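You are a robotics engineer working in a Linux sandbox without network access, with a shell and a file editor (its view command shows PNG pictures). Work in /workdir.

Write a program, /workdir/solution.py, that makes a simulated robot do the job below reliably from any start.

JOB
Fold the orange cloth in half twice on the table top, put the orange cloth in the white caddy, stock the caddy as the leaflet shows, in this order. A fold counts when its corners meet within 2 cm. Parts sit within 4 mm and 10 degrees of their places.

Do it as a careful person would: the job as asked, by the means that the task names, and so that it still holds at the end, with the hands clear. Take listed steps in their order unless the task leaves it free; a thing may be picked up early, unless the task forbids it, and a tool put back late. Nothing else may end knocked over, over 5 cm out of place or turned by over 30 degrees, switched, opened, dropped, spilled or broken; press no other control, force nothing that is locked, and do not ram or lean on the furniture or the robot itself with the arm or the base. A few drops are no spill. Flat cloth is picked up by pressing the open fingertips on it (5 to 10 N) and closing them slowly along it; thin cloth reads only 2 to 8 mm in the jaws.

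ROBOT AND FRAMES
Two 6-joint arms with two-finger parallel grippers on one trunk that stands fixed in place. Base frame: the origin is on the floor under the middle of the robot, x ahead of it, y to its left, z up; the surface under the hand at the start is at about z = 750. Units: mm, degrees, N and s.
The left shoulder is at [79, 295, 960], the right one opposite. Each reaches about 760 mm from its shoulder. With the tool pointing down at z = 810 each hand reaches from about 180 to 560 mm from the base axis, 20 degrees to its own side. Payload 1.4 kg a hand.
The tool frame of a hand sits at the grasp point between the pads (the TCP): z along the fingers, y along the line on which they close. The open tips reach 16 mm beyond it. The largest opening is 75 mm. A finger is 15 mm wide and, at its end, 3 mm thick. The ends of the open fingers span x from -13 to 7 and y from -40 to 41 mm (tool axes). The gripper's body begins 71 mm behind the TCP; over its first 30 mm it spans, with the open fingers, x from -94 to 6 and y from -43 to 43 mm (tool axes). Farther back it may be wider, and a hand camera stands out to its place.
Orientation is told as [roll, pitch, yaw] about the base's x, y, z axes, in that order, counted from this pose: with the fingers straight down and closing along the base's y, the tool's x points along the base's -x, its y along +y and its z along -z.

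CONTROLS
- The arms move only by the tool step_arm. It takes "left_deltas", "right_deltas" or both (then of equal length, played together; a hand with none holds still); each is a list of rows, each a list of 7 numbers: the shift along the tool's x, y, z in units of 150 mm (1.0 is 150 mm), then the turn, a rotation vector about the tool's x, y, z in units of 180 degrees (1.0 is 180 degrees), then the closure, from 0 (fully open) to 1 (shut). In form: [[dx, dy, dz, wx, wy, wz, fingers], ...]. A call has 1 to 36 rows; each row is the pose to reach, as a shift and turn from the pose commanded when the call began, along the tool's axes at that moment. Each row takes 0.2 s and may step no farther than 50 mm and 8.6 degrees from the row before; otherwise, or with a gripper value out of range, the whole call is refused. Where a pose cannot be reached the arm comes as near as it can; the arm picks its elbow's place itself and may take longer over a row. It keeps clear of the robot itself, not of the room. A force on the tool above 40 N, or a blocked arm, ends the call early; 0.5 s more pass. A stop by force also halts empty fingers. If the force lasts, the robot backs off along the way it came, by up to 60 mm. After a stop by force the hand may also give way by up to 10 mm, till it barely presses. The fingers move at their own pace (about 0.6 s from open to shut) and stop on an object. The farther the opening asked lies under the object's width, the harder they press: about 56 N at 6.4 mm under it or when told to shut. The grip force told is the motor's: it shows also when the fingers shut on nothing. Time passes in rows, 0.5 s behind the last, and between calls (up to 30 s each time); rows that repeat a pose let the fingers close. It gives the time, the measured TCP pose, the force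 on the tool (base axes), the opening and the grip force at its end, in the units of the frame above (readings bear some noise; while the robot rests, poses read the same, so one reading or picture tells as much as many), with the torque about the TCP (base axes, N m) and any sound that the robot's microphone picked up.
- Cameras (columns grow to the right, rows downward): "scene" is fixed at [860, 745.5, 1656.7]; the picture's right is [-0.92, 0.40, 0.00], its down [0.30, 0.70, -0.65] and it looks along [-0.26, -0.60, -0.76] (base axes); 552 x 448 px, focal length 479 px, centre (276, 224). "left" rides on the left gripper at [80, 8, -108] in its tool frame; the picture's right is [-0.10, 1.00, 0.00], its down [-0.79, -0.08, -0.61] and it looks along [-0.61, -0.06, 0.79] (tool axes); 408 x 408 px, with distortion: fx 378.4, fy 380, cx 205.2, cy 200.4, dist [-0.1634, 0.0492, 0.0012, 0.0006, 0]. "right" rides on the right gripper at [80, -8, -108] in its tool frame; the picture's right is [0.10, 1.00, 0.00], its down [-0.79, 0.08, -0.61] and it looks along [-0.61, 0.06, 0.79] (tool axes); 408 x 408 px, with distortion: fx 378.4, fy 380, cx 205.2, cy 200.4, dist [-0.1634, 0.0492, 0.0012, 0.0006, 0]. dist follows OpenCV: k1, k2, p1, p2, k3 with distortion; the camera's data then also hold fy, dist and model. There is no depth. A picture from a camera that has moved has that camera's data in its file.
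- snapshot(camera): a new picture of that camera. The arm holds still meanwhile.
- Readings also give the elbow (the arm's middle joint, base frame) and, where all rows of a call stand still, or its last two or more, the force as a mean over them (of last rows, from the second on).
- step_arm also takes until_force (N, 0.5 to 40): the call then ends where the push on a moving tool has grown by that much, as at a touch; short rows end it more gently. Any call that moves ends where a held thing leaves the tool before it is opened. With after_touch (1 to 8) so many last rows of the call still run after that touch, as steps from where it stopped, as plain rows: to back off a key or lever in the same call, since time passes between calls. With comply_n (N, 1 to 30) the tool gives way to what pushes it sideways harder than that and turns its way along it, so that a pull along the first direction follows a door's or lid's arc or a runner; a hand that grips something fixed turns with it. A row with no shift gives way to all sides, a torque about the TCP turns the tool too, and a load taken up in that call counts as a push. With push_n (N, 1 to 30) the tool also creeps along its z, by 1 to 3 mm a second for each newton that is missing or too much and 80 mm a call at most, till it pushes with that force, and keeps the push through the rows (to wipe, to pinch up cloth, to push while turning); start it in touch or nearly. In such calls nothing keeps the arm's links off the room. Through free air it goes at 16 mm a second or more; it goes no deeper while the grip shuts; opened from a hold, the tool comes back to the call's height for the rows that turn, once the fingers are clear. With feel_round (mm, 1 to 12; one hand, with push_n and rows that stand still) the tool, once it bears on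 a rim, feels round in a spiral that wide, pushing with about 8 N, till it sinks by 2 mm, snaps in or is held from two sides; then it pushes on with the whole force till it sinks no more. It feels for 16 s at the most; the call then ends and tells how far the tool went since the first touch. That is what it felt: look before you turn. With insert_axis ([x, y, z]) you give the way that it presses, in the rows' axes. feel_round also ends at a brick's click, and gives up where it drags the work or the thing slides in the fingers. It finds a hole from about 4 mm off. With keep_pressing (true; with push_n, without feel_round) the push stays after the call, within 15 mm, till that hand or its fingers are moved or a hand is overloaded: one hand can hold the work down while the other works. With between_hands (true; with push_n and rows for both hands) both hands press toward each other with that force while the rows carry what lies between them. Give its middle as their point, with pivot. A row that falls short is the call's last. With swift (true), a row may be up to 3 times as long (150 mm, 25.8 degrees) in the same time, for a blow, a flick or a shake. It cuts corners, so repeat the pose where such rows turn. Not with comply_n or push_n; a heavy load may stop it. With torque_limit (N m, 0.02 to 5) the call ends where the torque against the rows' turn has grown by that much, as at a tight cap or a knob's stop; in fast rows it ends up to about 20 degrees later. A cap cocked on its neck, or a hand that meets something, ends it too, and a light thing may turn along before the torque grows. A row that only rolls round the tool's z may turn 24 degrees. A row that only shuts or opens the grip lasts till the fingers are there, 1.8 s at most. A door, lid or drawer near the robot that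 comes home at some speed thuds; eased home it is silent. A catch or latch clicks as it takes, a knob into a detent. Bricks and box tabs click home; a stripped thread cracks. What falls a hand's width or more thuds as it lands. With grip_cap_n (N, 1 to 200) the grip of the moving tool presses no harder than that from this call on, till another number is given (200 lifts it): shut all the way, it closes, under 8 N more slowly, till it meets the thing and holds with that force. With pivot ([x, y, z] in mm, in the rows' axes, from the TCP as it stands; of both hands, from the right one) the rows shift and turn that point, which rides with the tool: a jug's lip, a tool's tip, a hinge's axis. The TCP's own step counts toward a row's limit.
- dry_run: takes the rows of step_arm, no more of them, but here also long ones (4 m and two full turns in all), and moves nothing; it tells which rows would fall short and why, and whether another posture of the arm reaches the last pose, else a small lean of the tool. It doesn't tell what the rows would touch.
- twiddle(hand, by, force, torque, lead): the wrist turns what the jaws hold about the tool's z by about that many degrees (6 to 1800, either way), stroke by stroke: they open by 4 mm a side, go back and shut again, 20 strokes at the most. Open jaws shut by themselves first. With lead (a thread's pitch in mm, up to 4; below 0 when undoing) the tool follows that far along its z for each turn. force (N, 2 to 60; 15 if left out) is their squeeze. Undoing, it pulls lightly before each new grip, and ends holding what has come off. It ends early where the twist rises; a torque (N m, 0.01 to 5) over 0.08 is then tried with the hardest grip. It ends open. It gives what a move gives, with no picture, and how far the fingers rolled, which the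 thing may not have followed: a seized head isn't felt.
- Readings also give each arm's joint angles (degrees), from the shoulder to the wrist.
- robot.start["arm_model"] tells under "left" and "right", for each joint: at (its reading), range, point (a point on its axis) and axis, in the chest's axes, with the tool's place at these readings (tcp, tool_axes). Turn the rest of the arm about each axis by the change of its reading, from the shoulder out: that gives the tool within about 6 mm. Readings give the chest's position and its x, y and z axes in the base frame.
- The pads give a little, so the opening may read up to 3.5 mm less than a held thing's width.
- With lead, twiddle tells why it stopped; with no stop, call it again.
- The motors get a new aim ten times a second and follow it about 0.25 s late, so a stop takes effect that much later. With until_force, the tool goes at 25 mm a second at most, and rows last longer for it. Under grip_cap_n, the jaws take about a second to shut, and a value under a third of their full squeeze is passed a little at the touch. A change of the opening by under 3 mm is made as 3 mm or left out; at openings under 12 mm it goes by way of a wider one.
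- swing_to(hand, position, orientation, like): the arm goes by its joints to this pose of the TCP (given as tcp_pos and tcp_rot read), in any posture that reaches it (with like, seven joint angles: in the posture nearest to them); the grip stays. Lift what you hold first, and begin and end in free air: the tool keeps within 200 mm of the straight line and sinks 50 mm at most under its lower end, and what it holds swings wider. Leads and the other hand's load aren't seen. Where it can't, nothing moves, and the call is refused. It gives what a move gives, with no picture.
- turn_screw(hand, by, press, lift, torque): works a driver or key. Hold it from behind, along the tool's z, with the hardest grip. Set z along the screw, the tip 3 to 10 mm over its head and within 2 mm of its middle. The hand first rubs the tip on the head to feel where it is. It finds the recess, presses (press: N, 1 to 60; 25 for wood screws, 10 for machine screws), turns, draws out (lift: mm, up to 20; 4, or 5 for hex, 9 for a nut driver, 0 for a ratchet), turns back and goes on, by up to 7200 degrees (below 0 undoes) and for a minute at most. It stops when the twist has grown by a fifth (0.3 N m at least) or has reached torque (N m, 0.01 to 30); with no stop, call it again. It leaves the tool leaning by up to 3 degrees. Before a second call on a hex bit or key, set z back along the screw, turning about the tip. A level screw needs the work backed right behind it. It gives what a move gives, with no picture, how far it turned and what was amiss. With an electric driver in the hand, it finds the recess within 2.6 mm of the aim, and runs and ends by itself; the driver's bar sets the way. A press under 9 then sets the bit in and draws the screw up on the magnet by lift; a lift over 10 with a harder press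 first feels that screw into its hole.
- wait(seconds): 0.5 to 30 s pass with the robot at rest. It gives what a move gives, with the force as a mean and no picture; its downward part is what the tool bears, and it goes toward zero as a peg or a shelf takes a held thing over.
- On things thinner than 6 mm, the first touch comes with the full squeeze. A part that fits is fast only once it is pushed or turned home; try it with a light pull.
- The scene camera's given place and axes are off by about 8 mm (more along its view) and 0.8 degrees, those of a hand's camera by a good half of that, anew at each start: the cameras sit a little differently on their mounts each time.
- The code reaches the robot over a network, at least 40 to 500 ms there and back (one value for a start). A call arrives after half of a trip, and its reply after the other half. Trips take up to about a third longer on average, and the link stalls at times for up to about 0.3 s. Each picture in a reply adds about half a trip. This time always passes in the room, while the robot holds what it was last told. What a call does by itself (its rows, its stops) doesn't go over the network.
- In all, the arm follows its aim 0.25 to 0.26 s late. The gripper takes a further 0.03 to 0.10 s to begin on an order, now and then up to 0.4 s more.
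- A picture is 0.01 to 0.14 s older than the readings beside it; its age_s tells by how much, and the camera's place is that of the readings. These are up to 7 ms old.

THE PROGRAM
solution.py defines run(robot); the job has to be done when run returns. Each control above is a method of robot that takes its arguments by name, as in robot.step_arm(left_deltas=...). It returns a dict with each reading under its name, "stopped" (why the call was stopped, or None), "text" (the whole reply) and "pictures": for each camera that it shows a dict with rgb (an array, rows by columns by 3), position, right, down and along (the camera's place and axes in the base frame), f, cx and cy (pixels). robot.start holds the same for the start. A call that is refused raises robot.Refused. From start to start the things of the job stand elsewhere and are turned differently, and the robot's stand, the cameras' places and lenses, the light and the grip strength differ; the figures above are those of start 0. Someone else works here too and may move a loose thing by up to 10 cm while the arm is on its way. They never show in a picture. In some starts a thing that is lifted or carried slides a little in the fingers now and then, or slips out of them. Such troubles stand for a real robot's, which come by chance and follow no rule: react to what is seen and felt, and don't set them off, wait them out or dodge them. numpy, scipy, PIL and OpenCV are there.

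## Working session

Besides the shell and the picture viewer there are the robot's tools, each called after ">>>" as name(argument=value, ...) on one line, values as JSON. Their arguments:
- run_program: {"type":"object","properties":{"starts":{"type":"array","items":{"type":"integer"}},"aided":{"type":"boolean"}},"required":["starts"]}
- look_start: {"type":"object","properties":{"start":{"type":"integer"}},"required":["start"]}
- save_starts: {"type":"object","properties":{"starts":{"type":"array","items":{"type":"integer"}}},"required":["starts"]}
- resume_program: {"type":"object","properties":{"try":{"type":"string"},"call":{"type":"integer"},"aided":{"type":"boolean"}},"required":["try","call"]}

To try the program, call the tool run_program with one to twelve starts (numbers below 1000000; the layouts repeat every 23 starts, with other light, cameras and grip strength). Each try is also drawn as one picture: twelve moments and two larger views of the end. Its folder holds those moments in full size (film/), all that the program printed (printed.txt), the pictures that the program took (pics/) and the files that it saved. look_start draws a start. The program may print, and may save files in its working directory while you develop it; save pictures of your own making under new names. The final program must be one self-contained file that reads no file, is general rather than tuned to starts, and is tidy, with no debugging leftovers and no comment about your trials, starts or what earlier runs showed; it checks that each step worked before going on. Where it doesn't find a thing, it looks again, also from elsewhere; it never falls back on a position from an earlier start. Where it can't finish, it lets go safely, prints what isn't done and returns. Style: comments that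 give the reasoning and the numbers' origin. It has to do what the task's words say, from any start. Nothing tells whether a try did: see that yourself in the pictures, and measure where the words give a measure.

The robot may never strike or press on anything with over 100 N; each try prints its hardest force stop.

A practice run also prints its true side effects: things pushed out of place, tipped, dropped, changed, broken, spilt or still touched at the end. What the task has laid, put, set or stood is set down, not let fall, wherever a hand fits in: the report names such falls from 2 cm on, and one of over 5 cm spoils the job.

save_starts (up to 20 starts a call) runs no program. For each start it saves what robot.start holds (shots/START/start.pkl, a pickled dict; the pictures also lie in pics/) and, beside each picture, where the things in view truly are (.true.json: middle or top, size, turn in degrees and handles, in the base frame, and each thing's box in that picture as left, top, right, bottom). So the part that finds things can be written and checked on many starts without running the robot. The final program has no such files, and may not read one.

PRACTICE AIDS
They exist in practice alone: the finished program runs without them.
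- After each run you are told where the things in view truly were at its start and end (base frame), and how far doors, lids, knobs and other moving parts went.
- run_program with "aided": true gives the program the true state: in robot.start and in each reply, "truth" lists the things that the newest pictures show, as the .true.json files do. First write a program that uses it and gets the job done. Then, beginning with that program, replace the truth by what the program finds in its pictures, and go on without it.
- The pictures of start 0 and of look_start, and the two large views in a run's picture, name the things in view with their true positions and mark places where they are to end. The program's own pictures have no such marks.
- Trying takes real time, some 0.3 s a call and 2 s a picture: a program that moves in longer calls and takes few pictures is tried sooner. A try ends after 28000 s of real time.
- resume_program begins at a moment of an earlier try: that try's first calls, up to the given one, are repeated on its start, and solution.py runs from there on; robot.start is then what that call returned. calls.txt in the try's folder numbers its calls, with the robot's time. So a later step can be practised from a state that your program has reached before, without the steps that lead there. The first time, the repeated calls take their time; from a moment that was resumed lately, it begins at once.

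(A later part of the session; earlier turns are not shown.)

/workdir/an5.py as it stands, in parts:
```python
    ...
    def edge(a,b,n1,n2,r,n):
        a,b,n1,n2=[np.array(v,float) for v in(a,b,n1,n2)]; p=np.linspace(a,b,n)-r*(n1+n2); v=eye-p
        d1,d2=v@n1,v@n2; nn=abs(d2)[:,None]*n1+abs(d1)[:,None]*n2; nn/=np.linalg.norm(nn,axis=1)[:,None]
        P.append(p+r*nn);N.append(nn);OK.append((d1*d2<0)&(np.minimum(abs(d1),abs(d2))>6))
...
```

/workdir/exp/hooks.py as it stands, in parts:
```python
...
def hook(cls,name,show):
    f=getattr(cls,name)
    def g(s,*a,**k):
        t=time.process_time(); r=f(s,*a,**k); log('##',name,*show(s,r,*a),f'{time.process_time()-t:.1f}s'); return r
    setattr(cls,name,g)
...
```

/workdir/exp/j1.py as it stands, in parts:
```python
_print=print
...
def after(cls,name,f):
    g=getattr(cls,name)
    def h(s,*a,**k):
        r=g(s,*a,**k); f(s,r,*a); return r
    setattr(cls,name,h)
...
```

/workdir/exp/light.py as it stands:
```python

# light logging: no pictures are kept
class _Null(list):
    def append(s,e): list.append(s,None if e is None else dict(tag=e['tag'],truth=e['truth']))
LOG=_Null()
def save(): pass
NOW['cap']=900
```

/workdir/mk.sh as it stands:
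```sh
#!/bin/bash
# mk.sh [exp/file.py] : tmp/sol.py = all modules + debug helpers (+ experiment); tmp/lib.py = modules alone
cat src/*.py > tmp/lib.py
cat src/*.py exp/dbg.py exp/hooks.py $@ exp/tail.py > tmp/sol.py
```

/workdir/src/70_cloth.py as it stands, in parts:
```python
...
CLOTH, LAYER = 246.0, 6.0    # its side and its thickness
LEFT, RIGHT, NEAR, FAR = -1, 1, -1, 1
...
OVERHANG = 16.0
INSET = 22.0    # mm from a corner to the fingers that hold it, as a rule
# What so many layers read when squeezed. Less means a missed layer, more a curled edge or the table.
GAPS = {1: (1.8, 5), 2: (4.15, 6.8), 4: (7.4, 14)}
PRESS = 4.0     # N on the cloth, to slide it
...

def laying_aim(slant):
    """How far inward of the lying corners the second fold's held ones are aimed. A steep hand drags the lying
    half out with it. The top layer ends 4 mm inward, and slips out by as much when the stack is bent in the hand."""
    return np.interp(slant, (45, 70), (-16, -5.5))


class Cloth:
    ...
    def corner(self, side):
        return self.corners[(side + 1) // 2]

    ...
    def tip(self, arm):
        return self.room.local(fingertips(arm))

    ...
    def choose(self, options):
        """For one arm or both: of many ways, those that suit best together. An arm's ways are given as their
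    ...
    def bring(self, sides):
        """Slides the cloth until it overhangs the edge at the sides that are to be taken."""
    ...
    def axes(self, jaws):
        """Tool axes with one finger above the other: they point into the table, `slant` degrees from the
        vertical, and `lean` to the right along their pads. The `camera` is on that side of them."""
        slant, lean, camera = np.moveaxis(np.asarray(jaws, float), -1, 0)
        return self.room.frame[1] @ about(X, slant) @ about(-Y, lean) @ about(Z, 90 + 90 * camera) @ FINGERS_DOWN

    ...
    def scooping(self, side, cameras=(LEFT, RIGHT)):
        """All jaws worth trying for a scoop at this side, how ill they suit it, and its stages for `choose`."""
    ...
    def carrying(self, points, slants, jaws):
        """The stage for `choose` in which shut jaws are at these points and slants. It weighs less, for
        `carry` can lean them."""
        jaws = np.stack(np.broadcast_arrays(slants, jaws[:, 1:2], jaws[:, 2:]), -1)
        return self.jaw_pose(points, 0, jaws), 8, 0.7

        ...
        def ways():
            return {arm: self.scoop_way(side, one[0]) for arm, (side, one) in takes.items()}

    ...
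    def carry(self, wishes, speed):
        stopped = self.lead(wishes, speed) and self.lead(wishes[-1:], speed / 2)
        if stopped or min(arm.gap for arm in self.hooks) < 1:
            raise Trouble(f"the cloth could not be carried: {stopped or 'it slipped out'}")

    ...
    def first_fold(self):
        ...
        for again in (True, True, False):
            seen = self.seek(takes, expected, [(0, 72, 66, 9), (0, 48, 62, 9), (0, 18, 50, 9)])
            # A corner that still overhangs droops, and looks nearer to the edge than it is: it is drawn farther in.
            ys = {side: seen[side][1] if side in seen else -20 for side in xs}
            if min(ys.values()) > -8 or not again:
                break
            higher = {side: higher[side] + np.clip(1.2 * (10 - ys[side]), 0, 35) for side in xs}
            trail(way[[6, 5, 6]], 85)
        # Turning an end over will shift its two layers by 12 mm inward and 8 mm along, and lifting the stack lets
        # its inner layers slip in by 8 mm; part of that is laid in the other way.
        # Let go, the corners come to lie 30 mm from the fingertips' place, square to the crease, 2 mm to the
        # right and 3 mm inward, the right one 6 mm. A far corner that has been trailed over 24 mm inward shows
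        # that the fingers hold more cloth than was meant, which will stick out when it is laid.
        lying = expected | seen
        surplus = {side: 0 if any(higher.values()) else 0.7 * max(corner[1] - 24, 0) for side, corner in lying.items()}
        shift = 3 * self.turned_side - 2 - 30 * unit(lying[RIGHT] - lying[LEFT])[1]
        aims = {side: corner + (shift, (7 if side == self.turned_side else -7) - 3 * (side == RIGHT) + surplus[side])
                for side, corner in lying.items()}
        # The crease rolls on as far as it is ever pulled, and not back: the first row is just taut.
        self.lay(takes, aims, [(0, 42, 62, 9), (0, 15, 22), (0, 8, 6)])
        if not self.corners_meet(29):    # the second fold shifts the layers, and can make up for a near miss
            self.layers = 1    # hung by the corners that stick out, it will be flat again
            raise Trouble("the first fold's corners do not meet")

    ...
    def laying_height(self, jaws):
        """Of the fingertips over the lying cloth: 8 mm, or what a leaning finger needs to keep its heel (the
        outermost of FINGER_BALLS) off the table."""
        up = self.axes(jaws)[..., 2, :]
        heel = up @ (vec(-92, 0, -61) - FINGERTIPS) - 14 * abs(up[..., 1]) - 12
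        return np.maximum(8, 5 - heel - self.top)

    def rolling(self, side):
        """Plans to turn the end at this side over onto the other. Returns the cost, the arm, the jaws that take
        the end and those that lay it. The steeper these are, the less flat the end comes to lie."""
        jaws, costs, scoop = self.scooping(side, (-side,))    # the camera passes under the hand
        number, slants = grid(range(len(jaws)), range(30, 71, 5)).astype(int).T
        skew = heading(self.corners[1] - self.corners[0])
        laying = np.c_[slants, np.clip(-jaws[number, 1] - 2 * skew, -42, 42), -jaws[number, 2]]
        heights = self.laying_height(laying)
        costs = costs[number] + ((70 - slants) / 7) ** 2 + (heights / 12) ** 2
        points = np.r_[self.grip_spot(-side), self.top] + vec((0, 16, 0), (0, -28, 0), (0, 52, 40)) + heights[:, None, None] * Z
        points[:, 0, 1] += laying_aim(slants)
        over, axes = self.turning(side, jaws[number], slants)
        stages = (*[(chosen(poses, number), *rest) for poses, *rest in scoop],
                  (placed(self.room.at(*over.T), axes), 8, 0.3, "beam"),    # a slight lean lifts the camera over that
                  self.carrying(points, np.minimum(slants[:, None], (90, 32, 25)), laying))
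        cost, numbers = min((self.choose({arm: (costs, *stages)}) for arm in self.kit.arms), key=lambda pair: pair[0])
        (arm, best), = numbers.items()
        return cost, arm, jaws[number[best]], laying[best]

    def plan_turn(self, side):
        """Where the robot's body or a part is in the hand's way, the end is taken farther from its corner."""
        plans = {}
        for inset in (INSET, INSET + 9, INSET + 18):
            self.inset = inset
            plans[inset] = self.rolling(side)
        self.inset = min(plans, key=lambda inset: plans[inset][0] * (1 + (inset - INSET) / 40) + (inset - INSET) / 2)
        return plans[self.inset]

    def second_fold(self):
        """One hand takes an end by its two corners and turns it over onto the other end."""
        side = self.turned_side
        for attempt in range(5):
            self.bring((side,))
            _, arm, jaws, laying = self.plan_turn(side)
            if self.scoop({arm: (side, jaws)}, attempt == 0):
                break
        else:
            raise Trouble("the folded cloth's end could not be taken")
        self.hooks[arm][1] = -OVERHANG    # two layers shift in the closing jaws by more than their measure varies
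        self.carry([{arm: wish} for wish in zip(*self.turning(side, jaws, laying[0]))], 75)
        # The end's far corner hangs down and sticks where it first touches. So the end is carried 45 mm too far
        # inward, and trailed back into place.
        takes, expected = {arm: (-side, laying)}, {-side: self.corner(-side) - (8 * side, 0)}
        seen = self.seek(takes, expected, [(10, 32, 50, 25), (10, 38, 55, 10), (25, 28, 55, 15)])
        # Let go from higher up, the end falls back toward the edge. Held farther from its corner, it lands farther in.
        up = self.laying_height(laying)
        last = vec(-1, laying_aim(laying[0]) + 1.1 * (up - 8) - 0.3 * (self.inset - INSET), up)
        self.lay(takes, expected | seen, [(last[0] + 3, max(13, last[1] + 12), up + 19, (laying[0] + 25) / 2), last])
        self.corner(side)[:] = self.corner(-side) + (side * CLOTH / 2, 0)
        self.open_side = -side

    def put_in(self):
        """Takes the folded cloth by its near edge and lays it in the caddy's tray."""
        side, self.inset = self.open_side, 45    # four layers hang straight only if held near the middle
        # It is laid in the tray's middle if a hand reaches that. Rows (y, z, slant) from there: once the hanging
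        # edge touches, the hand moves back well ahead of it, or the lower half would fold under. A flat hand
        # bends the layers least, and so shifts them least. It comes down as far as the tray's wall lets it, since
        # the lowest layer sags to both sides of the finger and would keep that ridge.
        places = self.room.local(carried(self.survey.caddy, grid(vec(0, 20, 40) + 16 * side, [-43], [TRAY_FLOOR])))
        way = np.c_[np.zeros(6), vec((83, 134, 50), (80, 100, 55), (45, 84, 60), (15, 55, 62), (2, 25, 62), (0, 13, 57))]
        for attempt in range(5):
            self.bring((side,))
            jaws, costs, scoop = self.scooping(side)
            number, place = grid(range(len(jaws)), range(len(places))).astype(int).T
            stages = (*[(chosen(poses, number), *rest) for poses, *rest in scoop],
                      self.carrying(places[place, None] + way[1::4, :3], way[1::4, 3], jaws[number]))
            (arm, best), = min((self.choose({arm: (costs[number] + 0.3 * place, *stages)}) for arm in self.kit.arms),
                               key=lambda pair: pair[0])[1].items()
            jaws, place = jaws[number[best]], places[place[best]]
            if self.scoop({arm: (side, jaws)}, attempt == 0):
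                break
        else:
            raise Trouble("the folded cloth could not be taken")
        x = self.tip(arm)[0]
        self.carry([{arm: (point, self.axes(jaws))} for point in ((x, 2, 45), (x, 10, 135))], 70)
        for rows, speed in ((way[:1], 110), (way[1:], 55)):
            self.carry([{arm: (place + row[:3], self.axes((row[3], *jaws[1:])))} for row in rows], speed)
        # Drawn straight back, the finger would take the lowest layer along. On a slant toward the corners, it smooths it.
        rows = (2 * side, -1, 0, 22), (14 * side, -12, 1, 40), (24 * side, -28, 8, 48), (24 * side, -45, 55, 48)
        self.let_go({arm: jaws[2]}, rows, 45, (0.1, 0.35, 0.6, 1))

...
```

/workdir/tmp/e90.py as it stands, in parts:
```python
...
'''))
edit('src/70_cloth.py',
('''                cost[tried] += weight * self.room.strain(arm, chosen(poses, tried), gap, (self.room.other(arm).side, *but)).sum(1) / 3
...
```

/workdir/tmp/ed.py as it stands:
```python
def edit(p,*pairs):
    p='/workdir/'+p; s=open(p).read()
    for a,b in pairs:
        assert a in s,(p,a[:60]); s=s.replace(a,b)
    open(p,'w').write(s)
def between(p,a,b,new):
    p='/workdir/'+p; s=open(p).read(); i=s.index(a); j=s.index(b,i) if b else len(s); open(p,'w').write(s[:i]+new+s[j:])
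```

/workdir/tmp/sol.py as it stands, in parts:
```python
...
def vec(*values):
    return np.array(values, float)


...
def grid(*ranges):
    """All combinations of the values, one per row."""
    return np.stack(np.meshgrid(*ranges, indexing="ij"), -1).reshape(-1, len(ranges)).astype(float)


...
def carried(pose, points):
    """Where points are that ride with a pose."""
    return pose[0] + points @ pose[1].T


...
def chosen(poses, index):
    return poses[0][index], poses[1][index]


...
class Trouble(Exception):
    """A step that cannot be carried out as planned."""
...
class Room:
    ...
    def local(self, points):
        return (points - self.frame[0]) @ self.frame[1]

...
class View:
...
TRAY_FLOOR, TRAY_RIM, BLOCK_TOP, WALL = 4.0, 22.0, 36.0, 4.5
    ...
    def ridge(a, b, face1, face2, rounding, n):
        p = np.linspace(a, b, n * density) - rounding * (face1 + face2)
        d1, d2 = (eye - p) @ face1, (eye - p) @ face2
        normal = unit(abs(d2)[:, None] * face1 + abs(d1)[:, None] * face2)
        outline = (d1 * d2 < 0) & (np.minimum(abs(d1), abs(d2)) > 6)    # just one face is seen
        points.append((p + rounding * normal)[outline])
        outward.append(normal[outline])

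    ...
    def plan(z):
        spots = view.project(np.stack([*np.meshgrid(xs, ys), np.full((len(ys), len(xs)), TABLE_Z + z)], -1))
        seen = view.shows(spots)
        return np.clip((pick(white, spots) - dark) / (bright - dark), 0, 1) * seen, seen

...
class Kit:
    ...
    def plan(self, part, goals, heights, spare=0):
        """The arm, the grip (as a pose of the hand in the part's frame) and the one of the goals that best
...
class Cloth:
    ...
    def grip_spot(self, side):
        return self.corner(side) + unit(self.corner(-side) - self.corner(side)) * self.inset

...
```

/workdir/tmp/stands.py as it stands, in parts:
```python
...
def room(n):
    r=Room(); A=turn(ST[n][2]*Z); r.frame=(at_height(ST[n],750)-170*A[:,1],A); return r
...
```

```bash
cd /workdir/tmp; cat > e93.py <<'E'
import os
from ed import edit
os.chdir('/workdir')
s=open('src/70_cloth.py').read()
a=s.index('    def put_in(self):'); b=s.index('        x = self.tip(arm)[0]\n        self.carry([{arm: (point, self.axes(jaws))}')
s=s[:a]+'''    def lifting(self, way):
        """Plans to take the folded cloth and to lay it along this way. Returns the cost, the arm, its jaws and
        the way's origin. The cloth is to lie in the tray's middle if a hand reaches that."""
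        across = vec(0, 20, 40) + (CLOTH / 4 - self.inset) * self.open_side
        places = self.room.local(carried(self.survey.caddy, grid(across, [-52], [TRAY_FLOOR])))
        jaws, costs, scoop = self.scooping(self.open_side)
        number, place = grid(range(len(jaws)), range(len(places))).astype(int).T
        stages = (*[(chosen(poses, number), *rest) for poses, *rest in scoop],
                  self.carrying(places[place, None] + way[1::4, :3], way[1::4, 3], jaws[number]))
        cost, numbers = min((self.choose({arm: (costs[number] + 0.3 * place, *stages)}) for arm in self.kit.arms),
                            key=lambda pair: pair[0])
        (arm, best), = numbers.items()
        return cost, arm, jaws[number[best]], places[place[best]]

    def put_in(self):
        """Takes the folded cloth by its near edge and lays it in the caddy's tray."""
        # Rows (x, y, z, slant): once the hanging edge touches, the hand moves back well ahead of it, and a little
        # away from the corners, or these would fold under. A flat hand bends the layers least, and so shifts them
        # least. It comes down as far as the tray's wall lets it, since the lowest layer sags to both sides of the
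        # finger and would keep that ridge.
        side = self.open_side
        way = vec((12, 95, 134, 50), (12, 92, 100, 55), (12, 62, 84, 60), (11, 36, 55, 62), (4, 12, 25, 62),
                  (0, 0, 13, 57)) * (side, 1, 1, 1)
        self.inset = STACK_INSET
        for attempt in range(5):
            self.bring((side,))
            _, arm, jaws, place = self.with_best_inset(lambda: self.lifting(way), STACK_INSET, (0, -10, 13))
            if self.scoop({arm: (side, jaws)}, attempt == 0):
                break
        else:
            raise Trouble("the folded cloth could not be taken")
'''+s[b:]
open('src/70_cloth.py','w').write(s)
edit('src/70_cloth.py',
('''    def plan_turn(self, side):
        """Where the robot's body or a part is in the hand's way, the end is taken farther from its corner."""
        plans = {}
        for inset in (INSET, INSET + 9, INSET + 18):
            self.inset = inset
            plans[inset] = self.rolling(side)
        self.inset = min(plans, key=lambda inset: plans[inset][0] * (1 + (inset - INSET) / 40) + (inset - INSET) / 2)
        return plans[self.inset]
''','''    def with_best_inset(self, plan, usual, changes):
        """Where the robot's body or a part is in the hand's way, the cloth is taken elsewhere along its edge."""
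        plans = {}
        for change in changes:
            self.inset = usual + change
            plans[change] = plan()
        best = min(plans, key=lambda change: plans[change][0] * (1 + abs(change) / 40) + abs(change) / 2)
        self.inset = usual + best
        return plans[best]

    def plan_turn(self, side):
        return self.with_best_inset(lambda: self.rolling(side), INSET, (0, 9, 18))
'''),
('''INSET = 22.0    # mm from a corner to the fingers that hold it, as a rule
''','''INSET = 22.0    # mm from a corner to the fingers that hold it, as a rule
STACK_INSET = 32.0    # four layers hang askew from their corner; held in the middle, the lowest corner tucks under
'''),
('''def laying_aim(slant):
    """How far inward of the lying corners the second fold's held ones are aimed. A steep hand drags the lying
    half out with it. The top layer ends 4 mm inward, and slips out by as much when the stack is bent in the hand."""
    return np.interp(slant, (45, 70), (-16, -5.5))
''','''def laying_aim(side, slant):
    """How far toward the crease and inward of the lying corners the second fold's held ones are aimed. A steep
    hand drags the lying half out with it. The top layer will slip 8 mm toward the crease and 6 mm out when the
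    stack is carried, and half of that is laid in the other way. The left end is let go by an outstretched arm,
    which draws it a centimetre back in both ways."""
    return np.stack(np.broadcast_arrays(-5, np.interp(slant, (45, 70), (-12.5, -2))), -1) + (side == LEFT) * vec(-9, 11)
'''),
("points[:, 0, 1] += laying_aim(slants)","points[:, 0, 1] += laying_aim(side, slants)[:, 1]"),
('''        # Let go from higher up, the end falls back toward the edge. Held farther from its corner, it lands farther in.
        up = self.laying_height(laying)
        last = vec(-1, laying_aim(laying[0]) + 1.1 * (up - 8) - 0.3 * (self.inset - INSET), up)
''','''        # Let go from higher up, the end falls back toward the edge and away from the crease. Held farther from
        # its corner, it lands farther in.
        up = self.laying_height(laying)
        last = np.r_[laying_aim(side, laying[0]) + vec(0.5, 1.1) * (up - 8) - (0, 0.3 * (self.inset - INSET)), up]
'''),
('''        # Turning an end over will shift its two layers by 12 mm inward and 8 mm along, and lifting the stack lets
        # its inner layers slip in by 8 mm; part of that is laid in the other way.
''','''        # Turning an end over will shift its two layers against each other by 12 mm inward, and lifting the stack
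        # lets its inner layers slip in by 8 mm; part of that is laid in the other way.
'''),
("shift = 3 * self.turned_side - 2 - 30 *","shift = -2 - 30 *"),
)
E
python e93.py; cd ..; cat >> exp/hooks.py <<'E'
hook(Cloth,'lifting',lambda s,r,*a:(s.inset,round(r[0],1),r[1].side,r[2],r[3]))
E
cat exp/j1.py | head -40; cat fake.py | head -60
```

```text
_print=print
def print(*a,**k):
    if a and str(a[0]).startswith(('Trouble','Given')):
        log('TROUBLE',traceback.format_exc()); _print('['+str(a[0])[:70]+']',end=' ')
    else: _print(*a,**k)
def after(cls,name,f):
    g=getattr(cls,name)
    def h(s,*a,**k):
        r=g(s,*a,**k); f(s,r,*a); return r
    setattr(cls,name,h)
def say(*a): _print(*a,round(NOW['t']),end='| '); log('@@',*a)
def GG(n): return gaps(n) if NOW['robot'].start.get('truth') else ''
after(Kit,'begin',lambda s,r:(log('## parts',*[P(p) for p in s.parts]),say('found')))
after(Job,'clear_cloth',lambda s,r:say('clear'))
after(Cloth,'corners_meet',lambda s,r,*a:say(f'F{s.layers//2}',int(r),GG(2 if s.layers==2 else 6)))
after(Cloth,'is_in',lambda s,r:(log('STATE in',TS()),say('in',int(r),GG(6))))
after(Stocking,'bring',lambda s,r:say('drawn'))
after(Stocking,'stock',lambda s,r,p:say(p.name[:3]))
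after(Stocking,'put_back',lambda s,r:say('back',(s.spot()-s.home).round(),GG(6)))
# kinematic stand-in for the robot, to catch plain bugs before a run
import pickle,sys,json,os,time,numpy as np
os.makedirs('/workdir/tmp/fk',exist_ok=True); os.chdir('/workdir/tmp/fk')
G={}; exec(compile(open('/workdir/tmp/sol.py').read(),'/workdir/tmp/sol.py','exec'),G)
class R:
    class Refused(Exception): pass
    def __init__(s,n):
        s.start=pickle.load(open(f'/workdir/shots/{n}/start.pkl','rb')); s.start['truth']=json.load(open(f'/workdir/shots/{n}/pics/000_scene.true.json'))['things']
        s.c={h:(np.array(s.start[h+'_tcp_pos']),G['from_rpy'](s.start[h+'_tcp_rot'])) for h in('left','right')}; s.t=0; s.gap={h:75. for h in s.c}
        s.m={h:G['stated_mount'](s,h) for h in s.c}
    def rep(s):
        r=dict(s.start); r['stopped']=None; r['text']=''; r['time_s']=round(s.t,1); r['pictures']=dict(r['pictures'])
        for h,(p,A) in s.c.items():
            r[h+'_tcp_pos']=p.tolist(); r[h+'_tcp_rot']=G['to_rpy'](A).tolist(); c=G['compose']((p,A),s.m[h]); r[h+'_finger_gap']=max(s.gap[h],3)
            r['pictures'][h]=dict(r['pictures'][h],position=c[0],right=c[1][:,0],down=c[1][:,1],along=c[1][:,2])
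        return r
    def step_arm(s,**k):
        for h in s.c:
            if h+'_deltas' in k:
                d=np.array(k[h+'_deltas']); assert len(d)<=36; p,A=s.c[h]; s.c[h]=(p+A@d[-1,:3]*150,A@G['turn'](d[-1,3:6]*180)); s.gap[h]=75*(1-d[-1,6]); assert 0<=d[:,6].min()<=d[:,6].max()<=1
        s.t+=len(d)*.2+.7; return s.rep()
    def swing_to(s,hand,position,orientation): s.c[hand]=(np.array(position),G['from_rpy'](orientation)); s.t+=2.5; return s.rep()
    def snapshot(s,camera): s.t+=.3; return s.rep()
    def wait(s,seconds): s.t+=seconds; return s.rep()
G["Survey"].see_caddy=lambda s,*a:True
G["Survey"].see_edge=lambda s,*a:True
G['true_mount']=lambda v,m:m
if os.path.exists('/workdir/exp/fakes.py'): exec(open('/workdir/exp/fakes.py').read(),G)
for n in sys.argv[1:]: r=R(int(n)); t=time.process_time(); G['START']=int(n); G['run'](r); print(n,'time',round(r.t),'cpu',round(time.process_time()-t,1))
```

```bash
cd /workdir; cat > exp/j2.py <<'E'
after(Cloth,'lifting',lambda s,r,*a:_print('L',s.inset,round(r[0],1),r[1].side[0],*r[2].astype(int),round(s.grip_spot(s.open_side)[0]),end='; '))
E
cat exp/fakes.py | head -50; ./mk.sh exp/j1.py exp/j2.py exp/light.py; nproc; time (echo 20 21 2 7 | tr ' ' '\n' | xargs -P4 -I{} sh -c 'python fake.py {} 2>&1 | sed "s/\[[0-9, ]*\]//g" | tr "\n" " " | cut -c1-520')
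```

```text
import json,glob
def _truth():
    T=[]
    for f in glob.glob(f'/workdir/shots/{START}/pics/*.true.json'): T+=json.load(open(f))['things']
    return T
def _begin(s):
    for side,arm in s.arms.items(): arm.swing(PARKED[side])
    c=find(_truth(),'white caddy','top') or find(json.load(open('/workdir/shots/20/pics/000_scene.true.json'))['things'],'white caddy','top')
    s.guess(s.CADDY,np.r_[c['top'][:2],c['yaw']],np.eye(3)); s.room.frame=s.caddy
    s.guess(s.EDGE,np.r_[carried(s.caddy,-170*Y)[:2],c['yaw']],np.eye(3)); return []
Survey.begin=_begin
_TN=dict(zip(OUTLINES,('sealed blue spray','small refill bottle','small water bottle','orange funnel','neck brush')))
def _rec(s,part,views):
    t=find(_truth(),_TN[part.name])
    if t is None: return s.room.at(*{'spray':(560,110),'refill bottle':(500,60),'water bottle':(500,130),'funnel':(500,210),'brush':(563,205)}[part.name],6),np.eye(3)
    c=vec(*t['centre'])
    if t['tilt']<30: return at_height(c,756),np.eye(3)
    d=s.room.frame[1][:,0]*np.sign(s.room.local(c)[0]-500); return at_height(c,750+part.radius)-d*part.length/2,along(d)
Kit.recognise=lambda *a:(_rec(*a),True)
Kit.see_places=lambda s:setattr(s,"level",s.room.at(*grid((500,520,540,630,650,670),(60,80,100,120,140,160,200,220),(3,)).T))
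Part.fit=lambda s,v,pose,*a:((pose[0]-(5*Z if len(a)>2 and a[0][0]==3 else 0),pose[1]),.6)
sight_caddy=lambda *a:None
_g=grip
def grip(o,**k):
    r=_g(o,**k)
    for a,rows in o.items():
        if rows[-1]==0:
            P=[p for p in NOW['K'].parts if p.pose is not None and clearance(np.r_[a.pose[0],0][None],p.balls())[0]<6]
            if P: a.gap=2*P[0].radius-1.5
    return r
_ki=Kit.__init__
def _kinit(s,*a): NOW['K']=s; _ki(s,*a)
Kit.__init__=_kinit
Stocking.sight_seat=lambda s,p,*a:s.seat(p)
def _meas(s,depth=60):
    g=NOW.pop('goal',None)
    if g is not None: s.corners=g
    elif s.layers==1: s.corners=vec((160,10),(403,45))
    S=s.survey; S.look(min(s.kit.arms,key=lambda a:norm(s.room.at(*s.corners.mean(0))-TURRET[a.side])),s.room.at(*s.corners.T),340)
Cloth.measure=_meas
_dr=Cloth.drag
def _drag(s,a,b):
    _dr(s,a,b); import inspect; NOW['goal']=inspect.currentframe().f_back.f_locals['goals']
Cloth.drag=_drag
cloth_corner=lambda *a:None
Cloth.has_moved=lambda *a:False
_ci=Cloth.__init__
def _cinit(s,*a): NOW['C']=s; _ci(s,*a)
Cloth.__init__=_cinit
_g2=grip
2
found 13| clear 13| s 2.7 2.7 s 5.4 L 32.0 2.0 l 40 -10 1 364; L 22.0 2.0 l 45 0 1 374; L 45.0 1.8 l 45 -10 1 351; s 10.8 in 0  234| drawn 258| spr 302| ref 336| wat 369| fun 402| bru 430| back [-0.  0.  0.]  453| The job is done. 2 time 457 cpu 16.1 
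found 14| clear 41| s 2.7 2.7 s 5.4 L 32.0 86.1 l 40 -40 -1 364; L 22.0 84.7 l 40 -40 -1 374; L 45.0 93.3 l 40 -40 -1 351; s 10.8 in 0  273| drawn 327| spr 355| ref 383| wat 430| fun 456| bru 483| back [-0.  0. -0.]  507| The job is done. 21 time 510 cpu 19.0 
found 14| clear 70| s 2.7 2.7 s 5.4 L 32.0 86.1 l 40 -40 -1 364; L 22.0 84.7 l 40 -40 -1 374; L 45.0 93.3 l 40 -40 -1 351; s 10.8 in 0  298| drawn 320| spr 368| ref 414| wat 463| fun 491| bru 519| back [-0. -0.  0.]  542| The job is done. 20 time 548 cpu 19.3 
found 12| clear 35| s 2.7 2.7 s 5.4 L 32.0 3.4 l 50 -30 1 166; L 22.0 8.3 l 50 -40 1 156; L 45.0 3.3 l 50 -30 1 179; s 10.8 in 0  255| drawn 338| spr 387| ref 414| wat 441| fun 487| bru 516| back [ 0. -0.  0.]  540| The job is done. 7 time 546 cpu 26.2 
real	0m45.339s
user	1m18.640s
sys	0m4.352s
```

```bash
cd /workdir; ./mk.sh; cp tmp/lib.py solution.py; cp solution.py tmp/tidy080.py; python -c "import ast;ast.parse(open('solution.py').read())"; python -m pyflakes solution.py 2>/dev/null | head; awk 'length>130' solution.py | wc -l
```

```text
0
```

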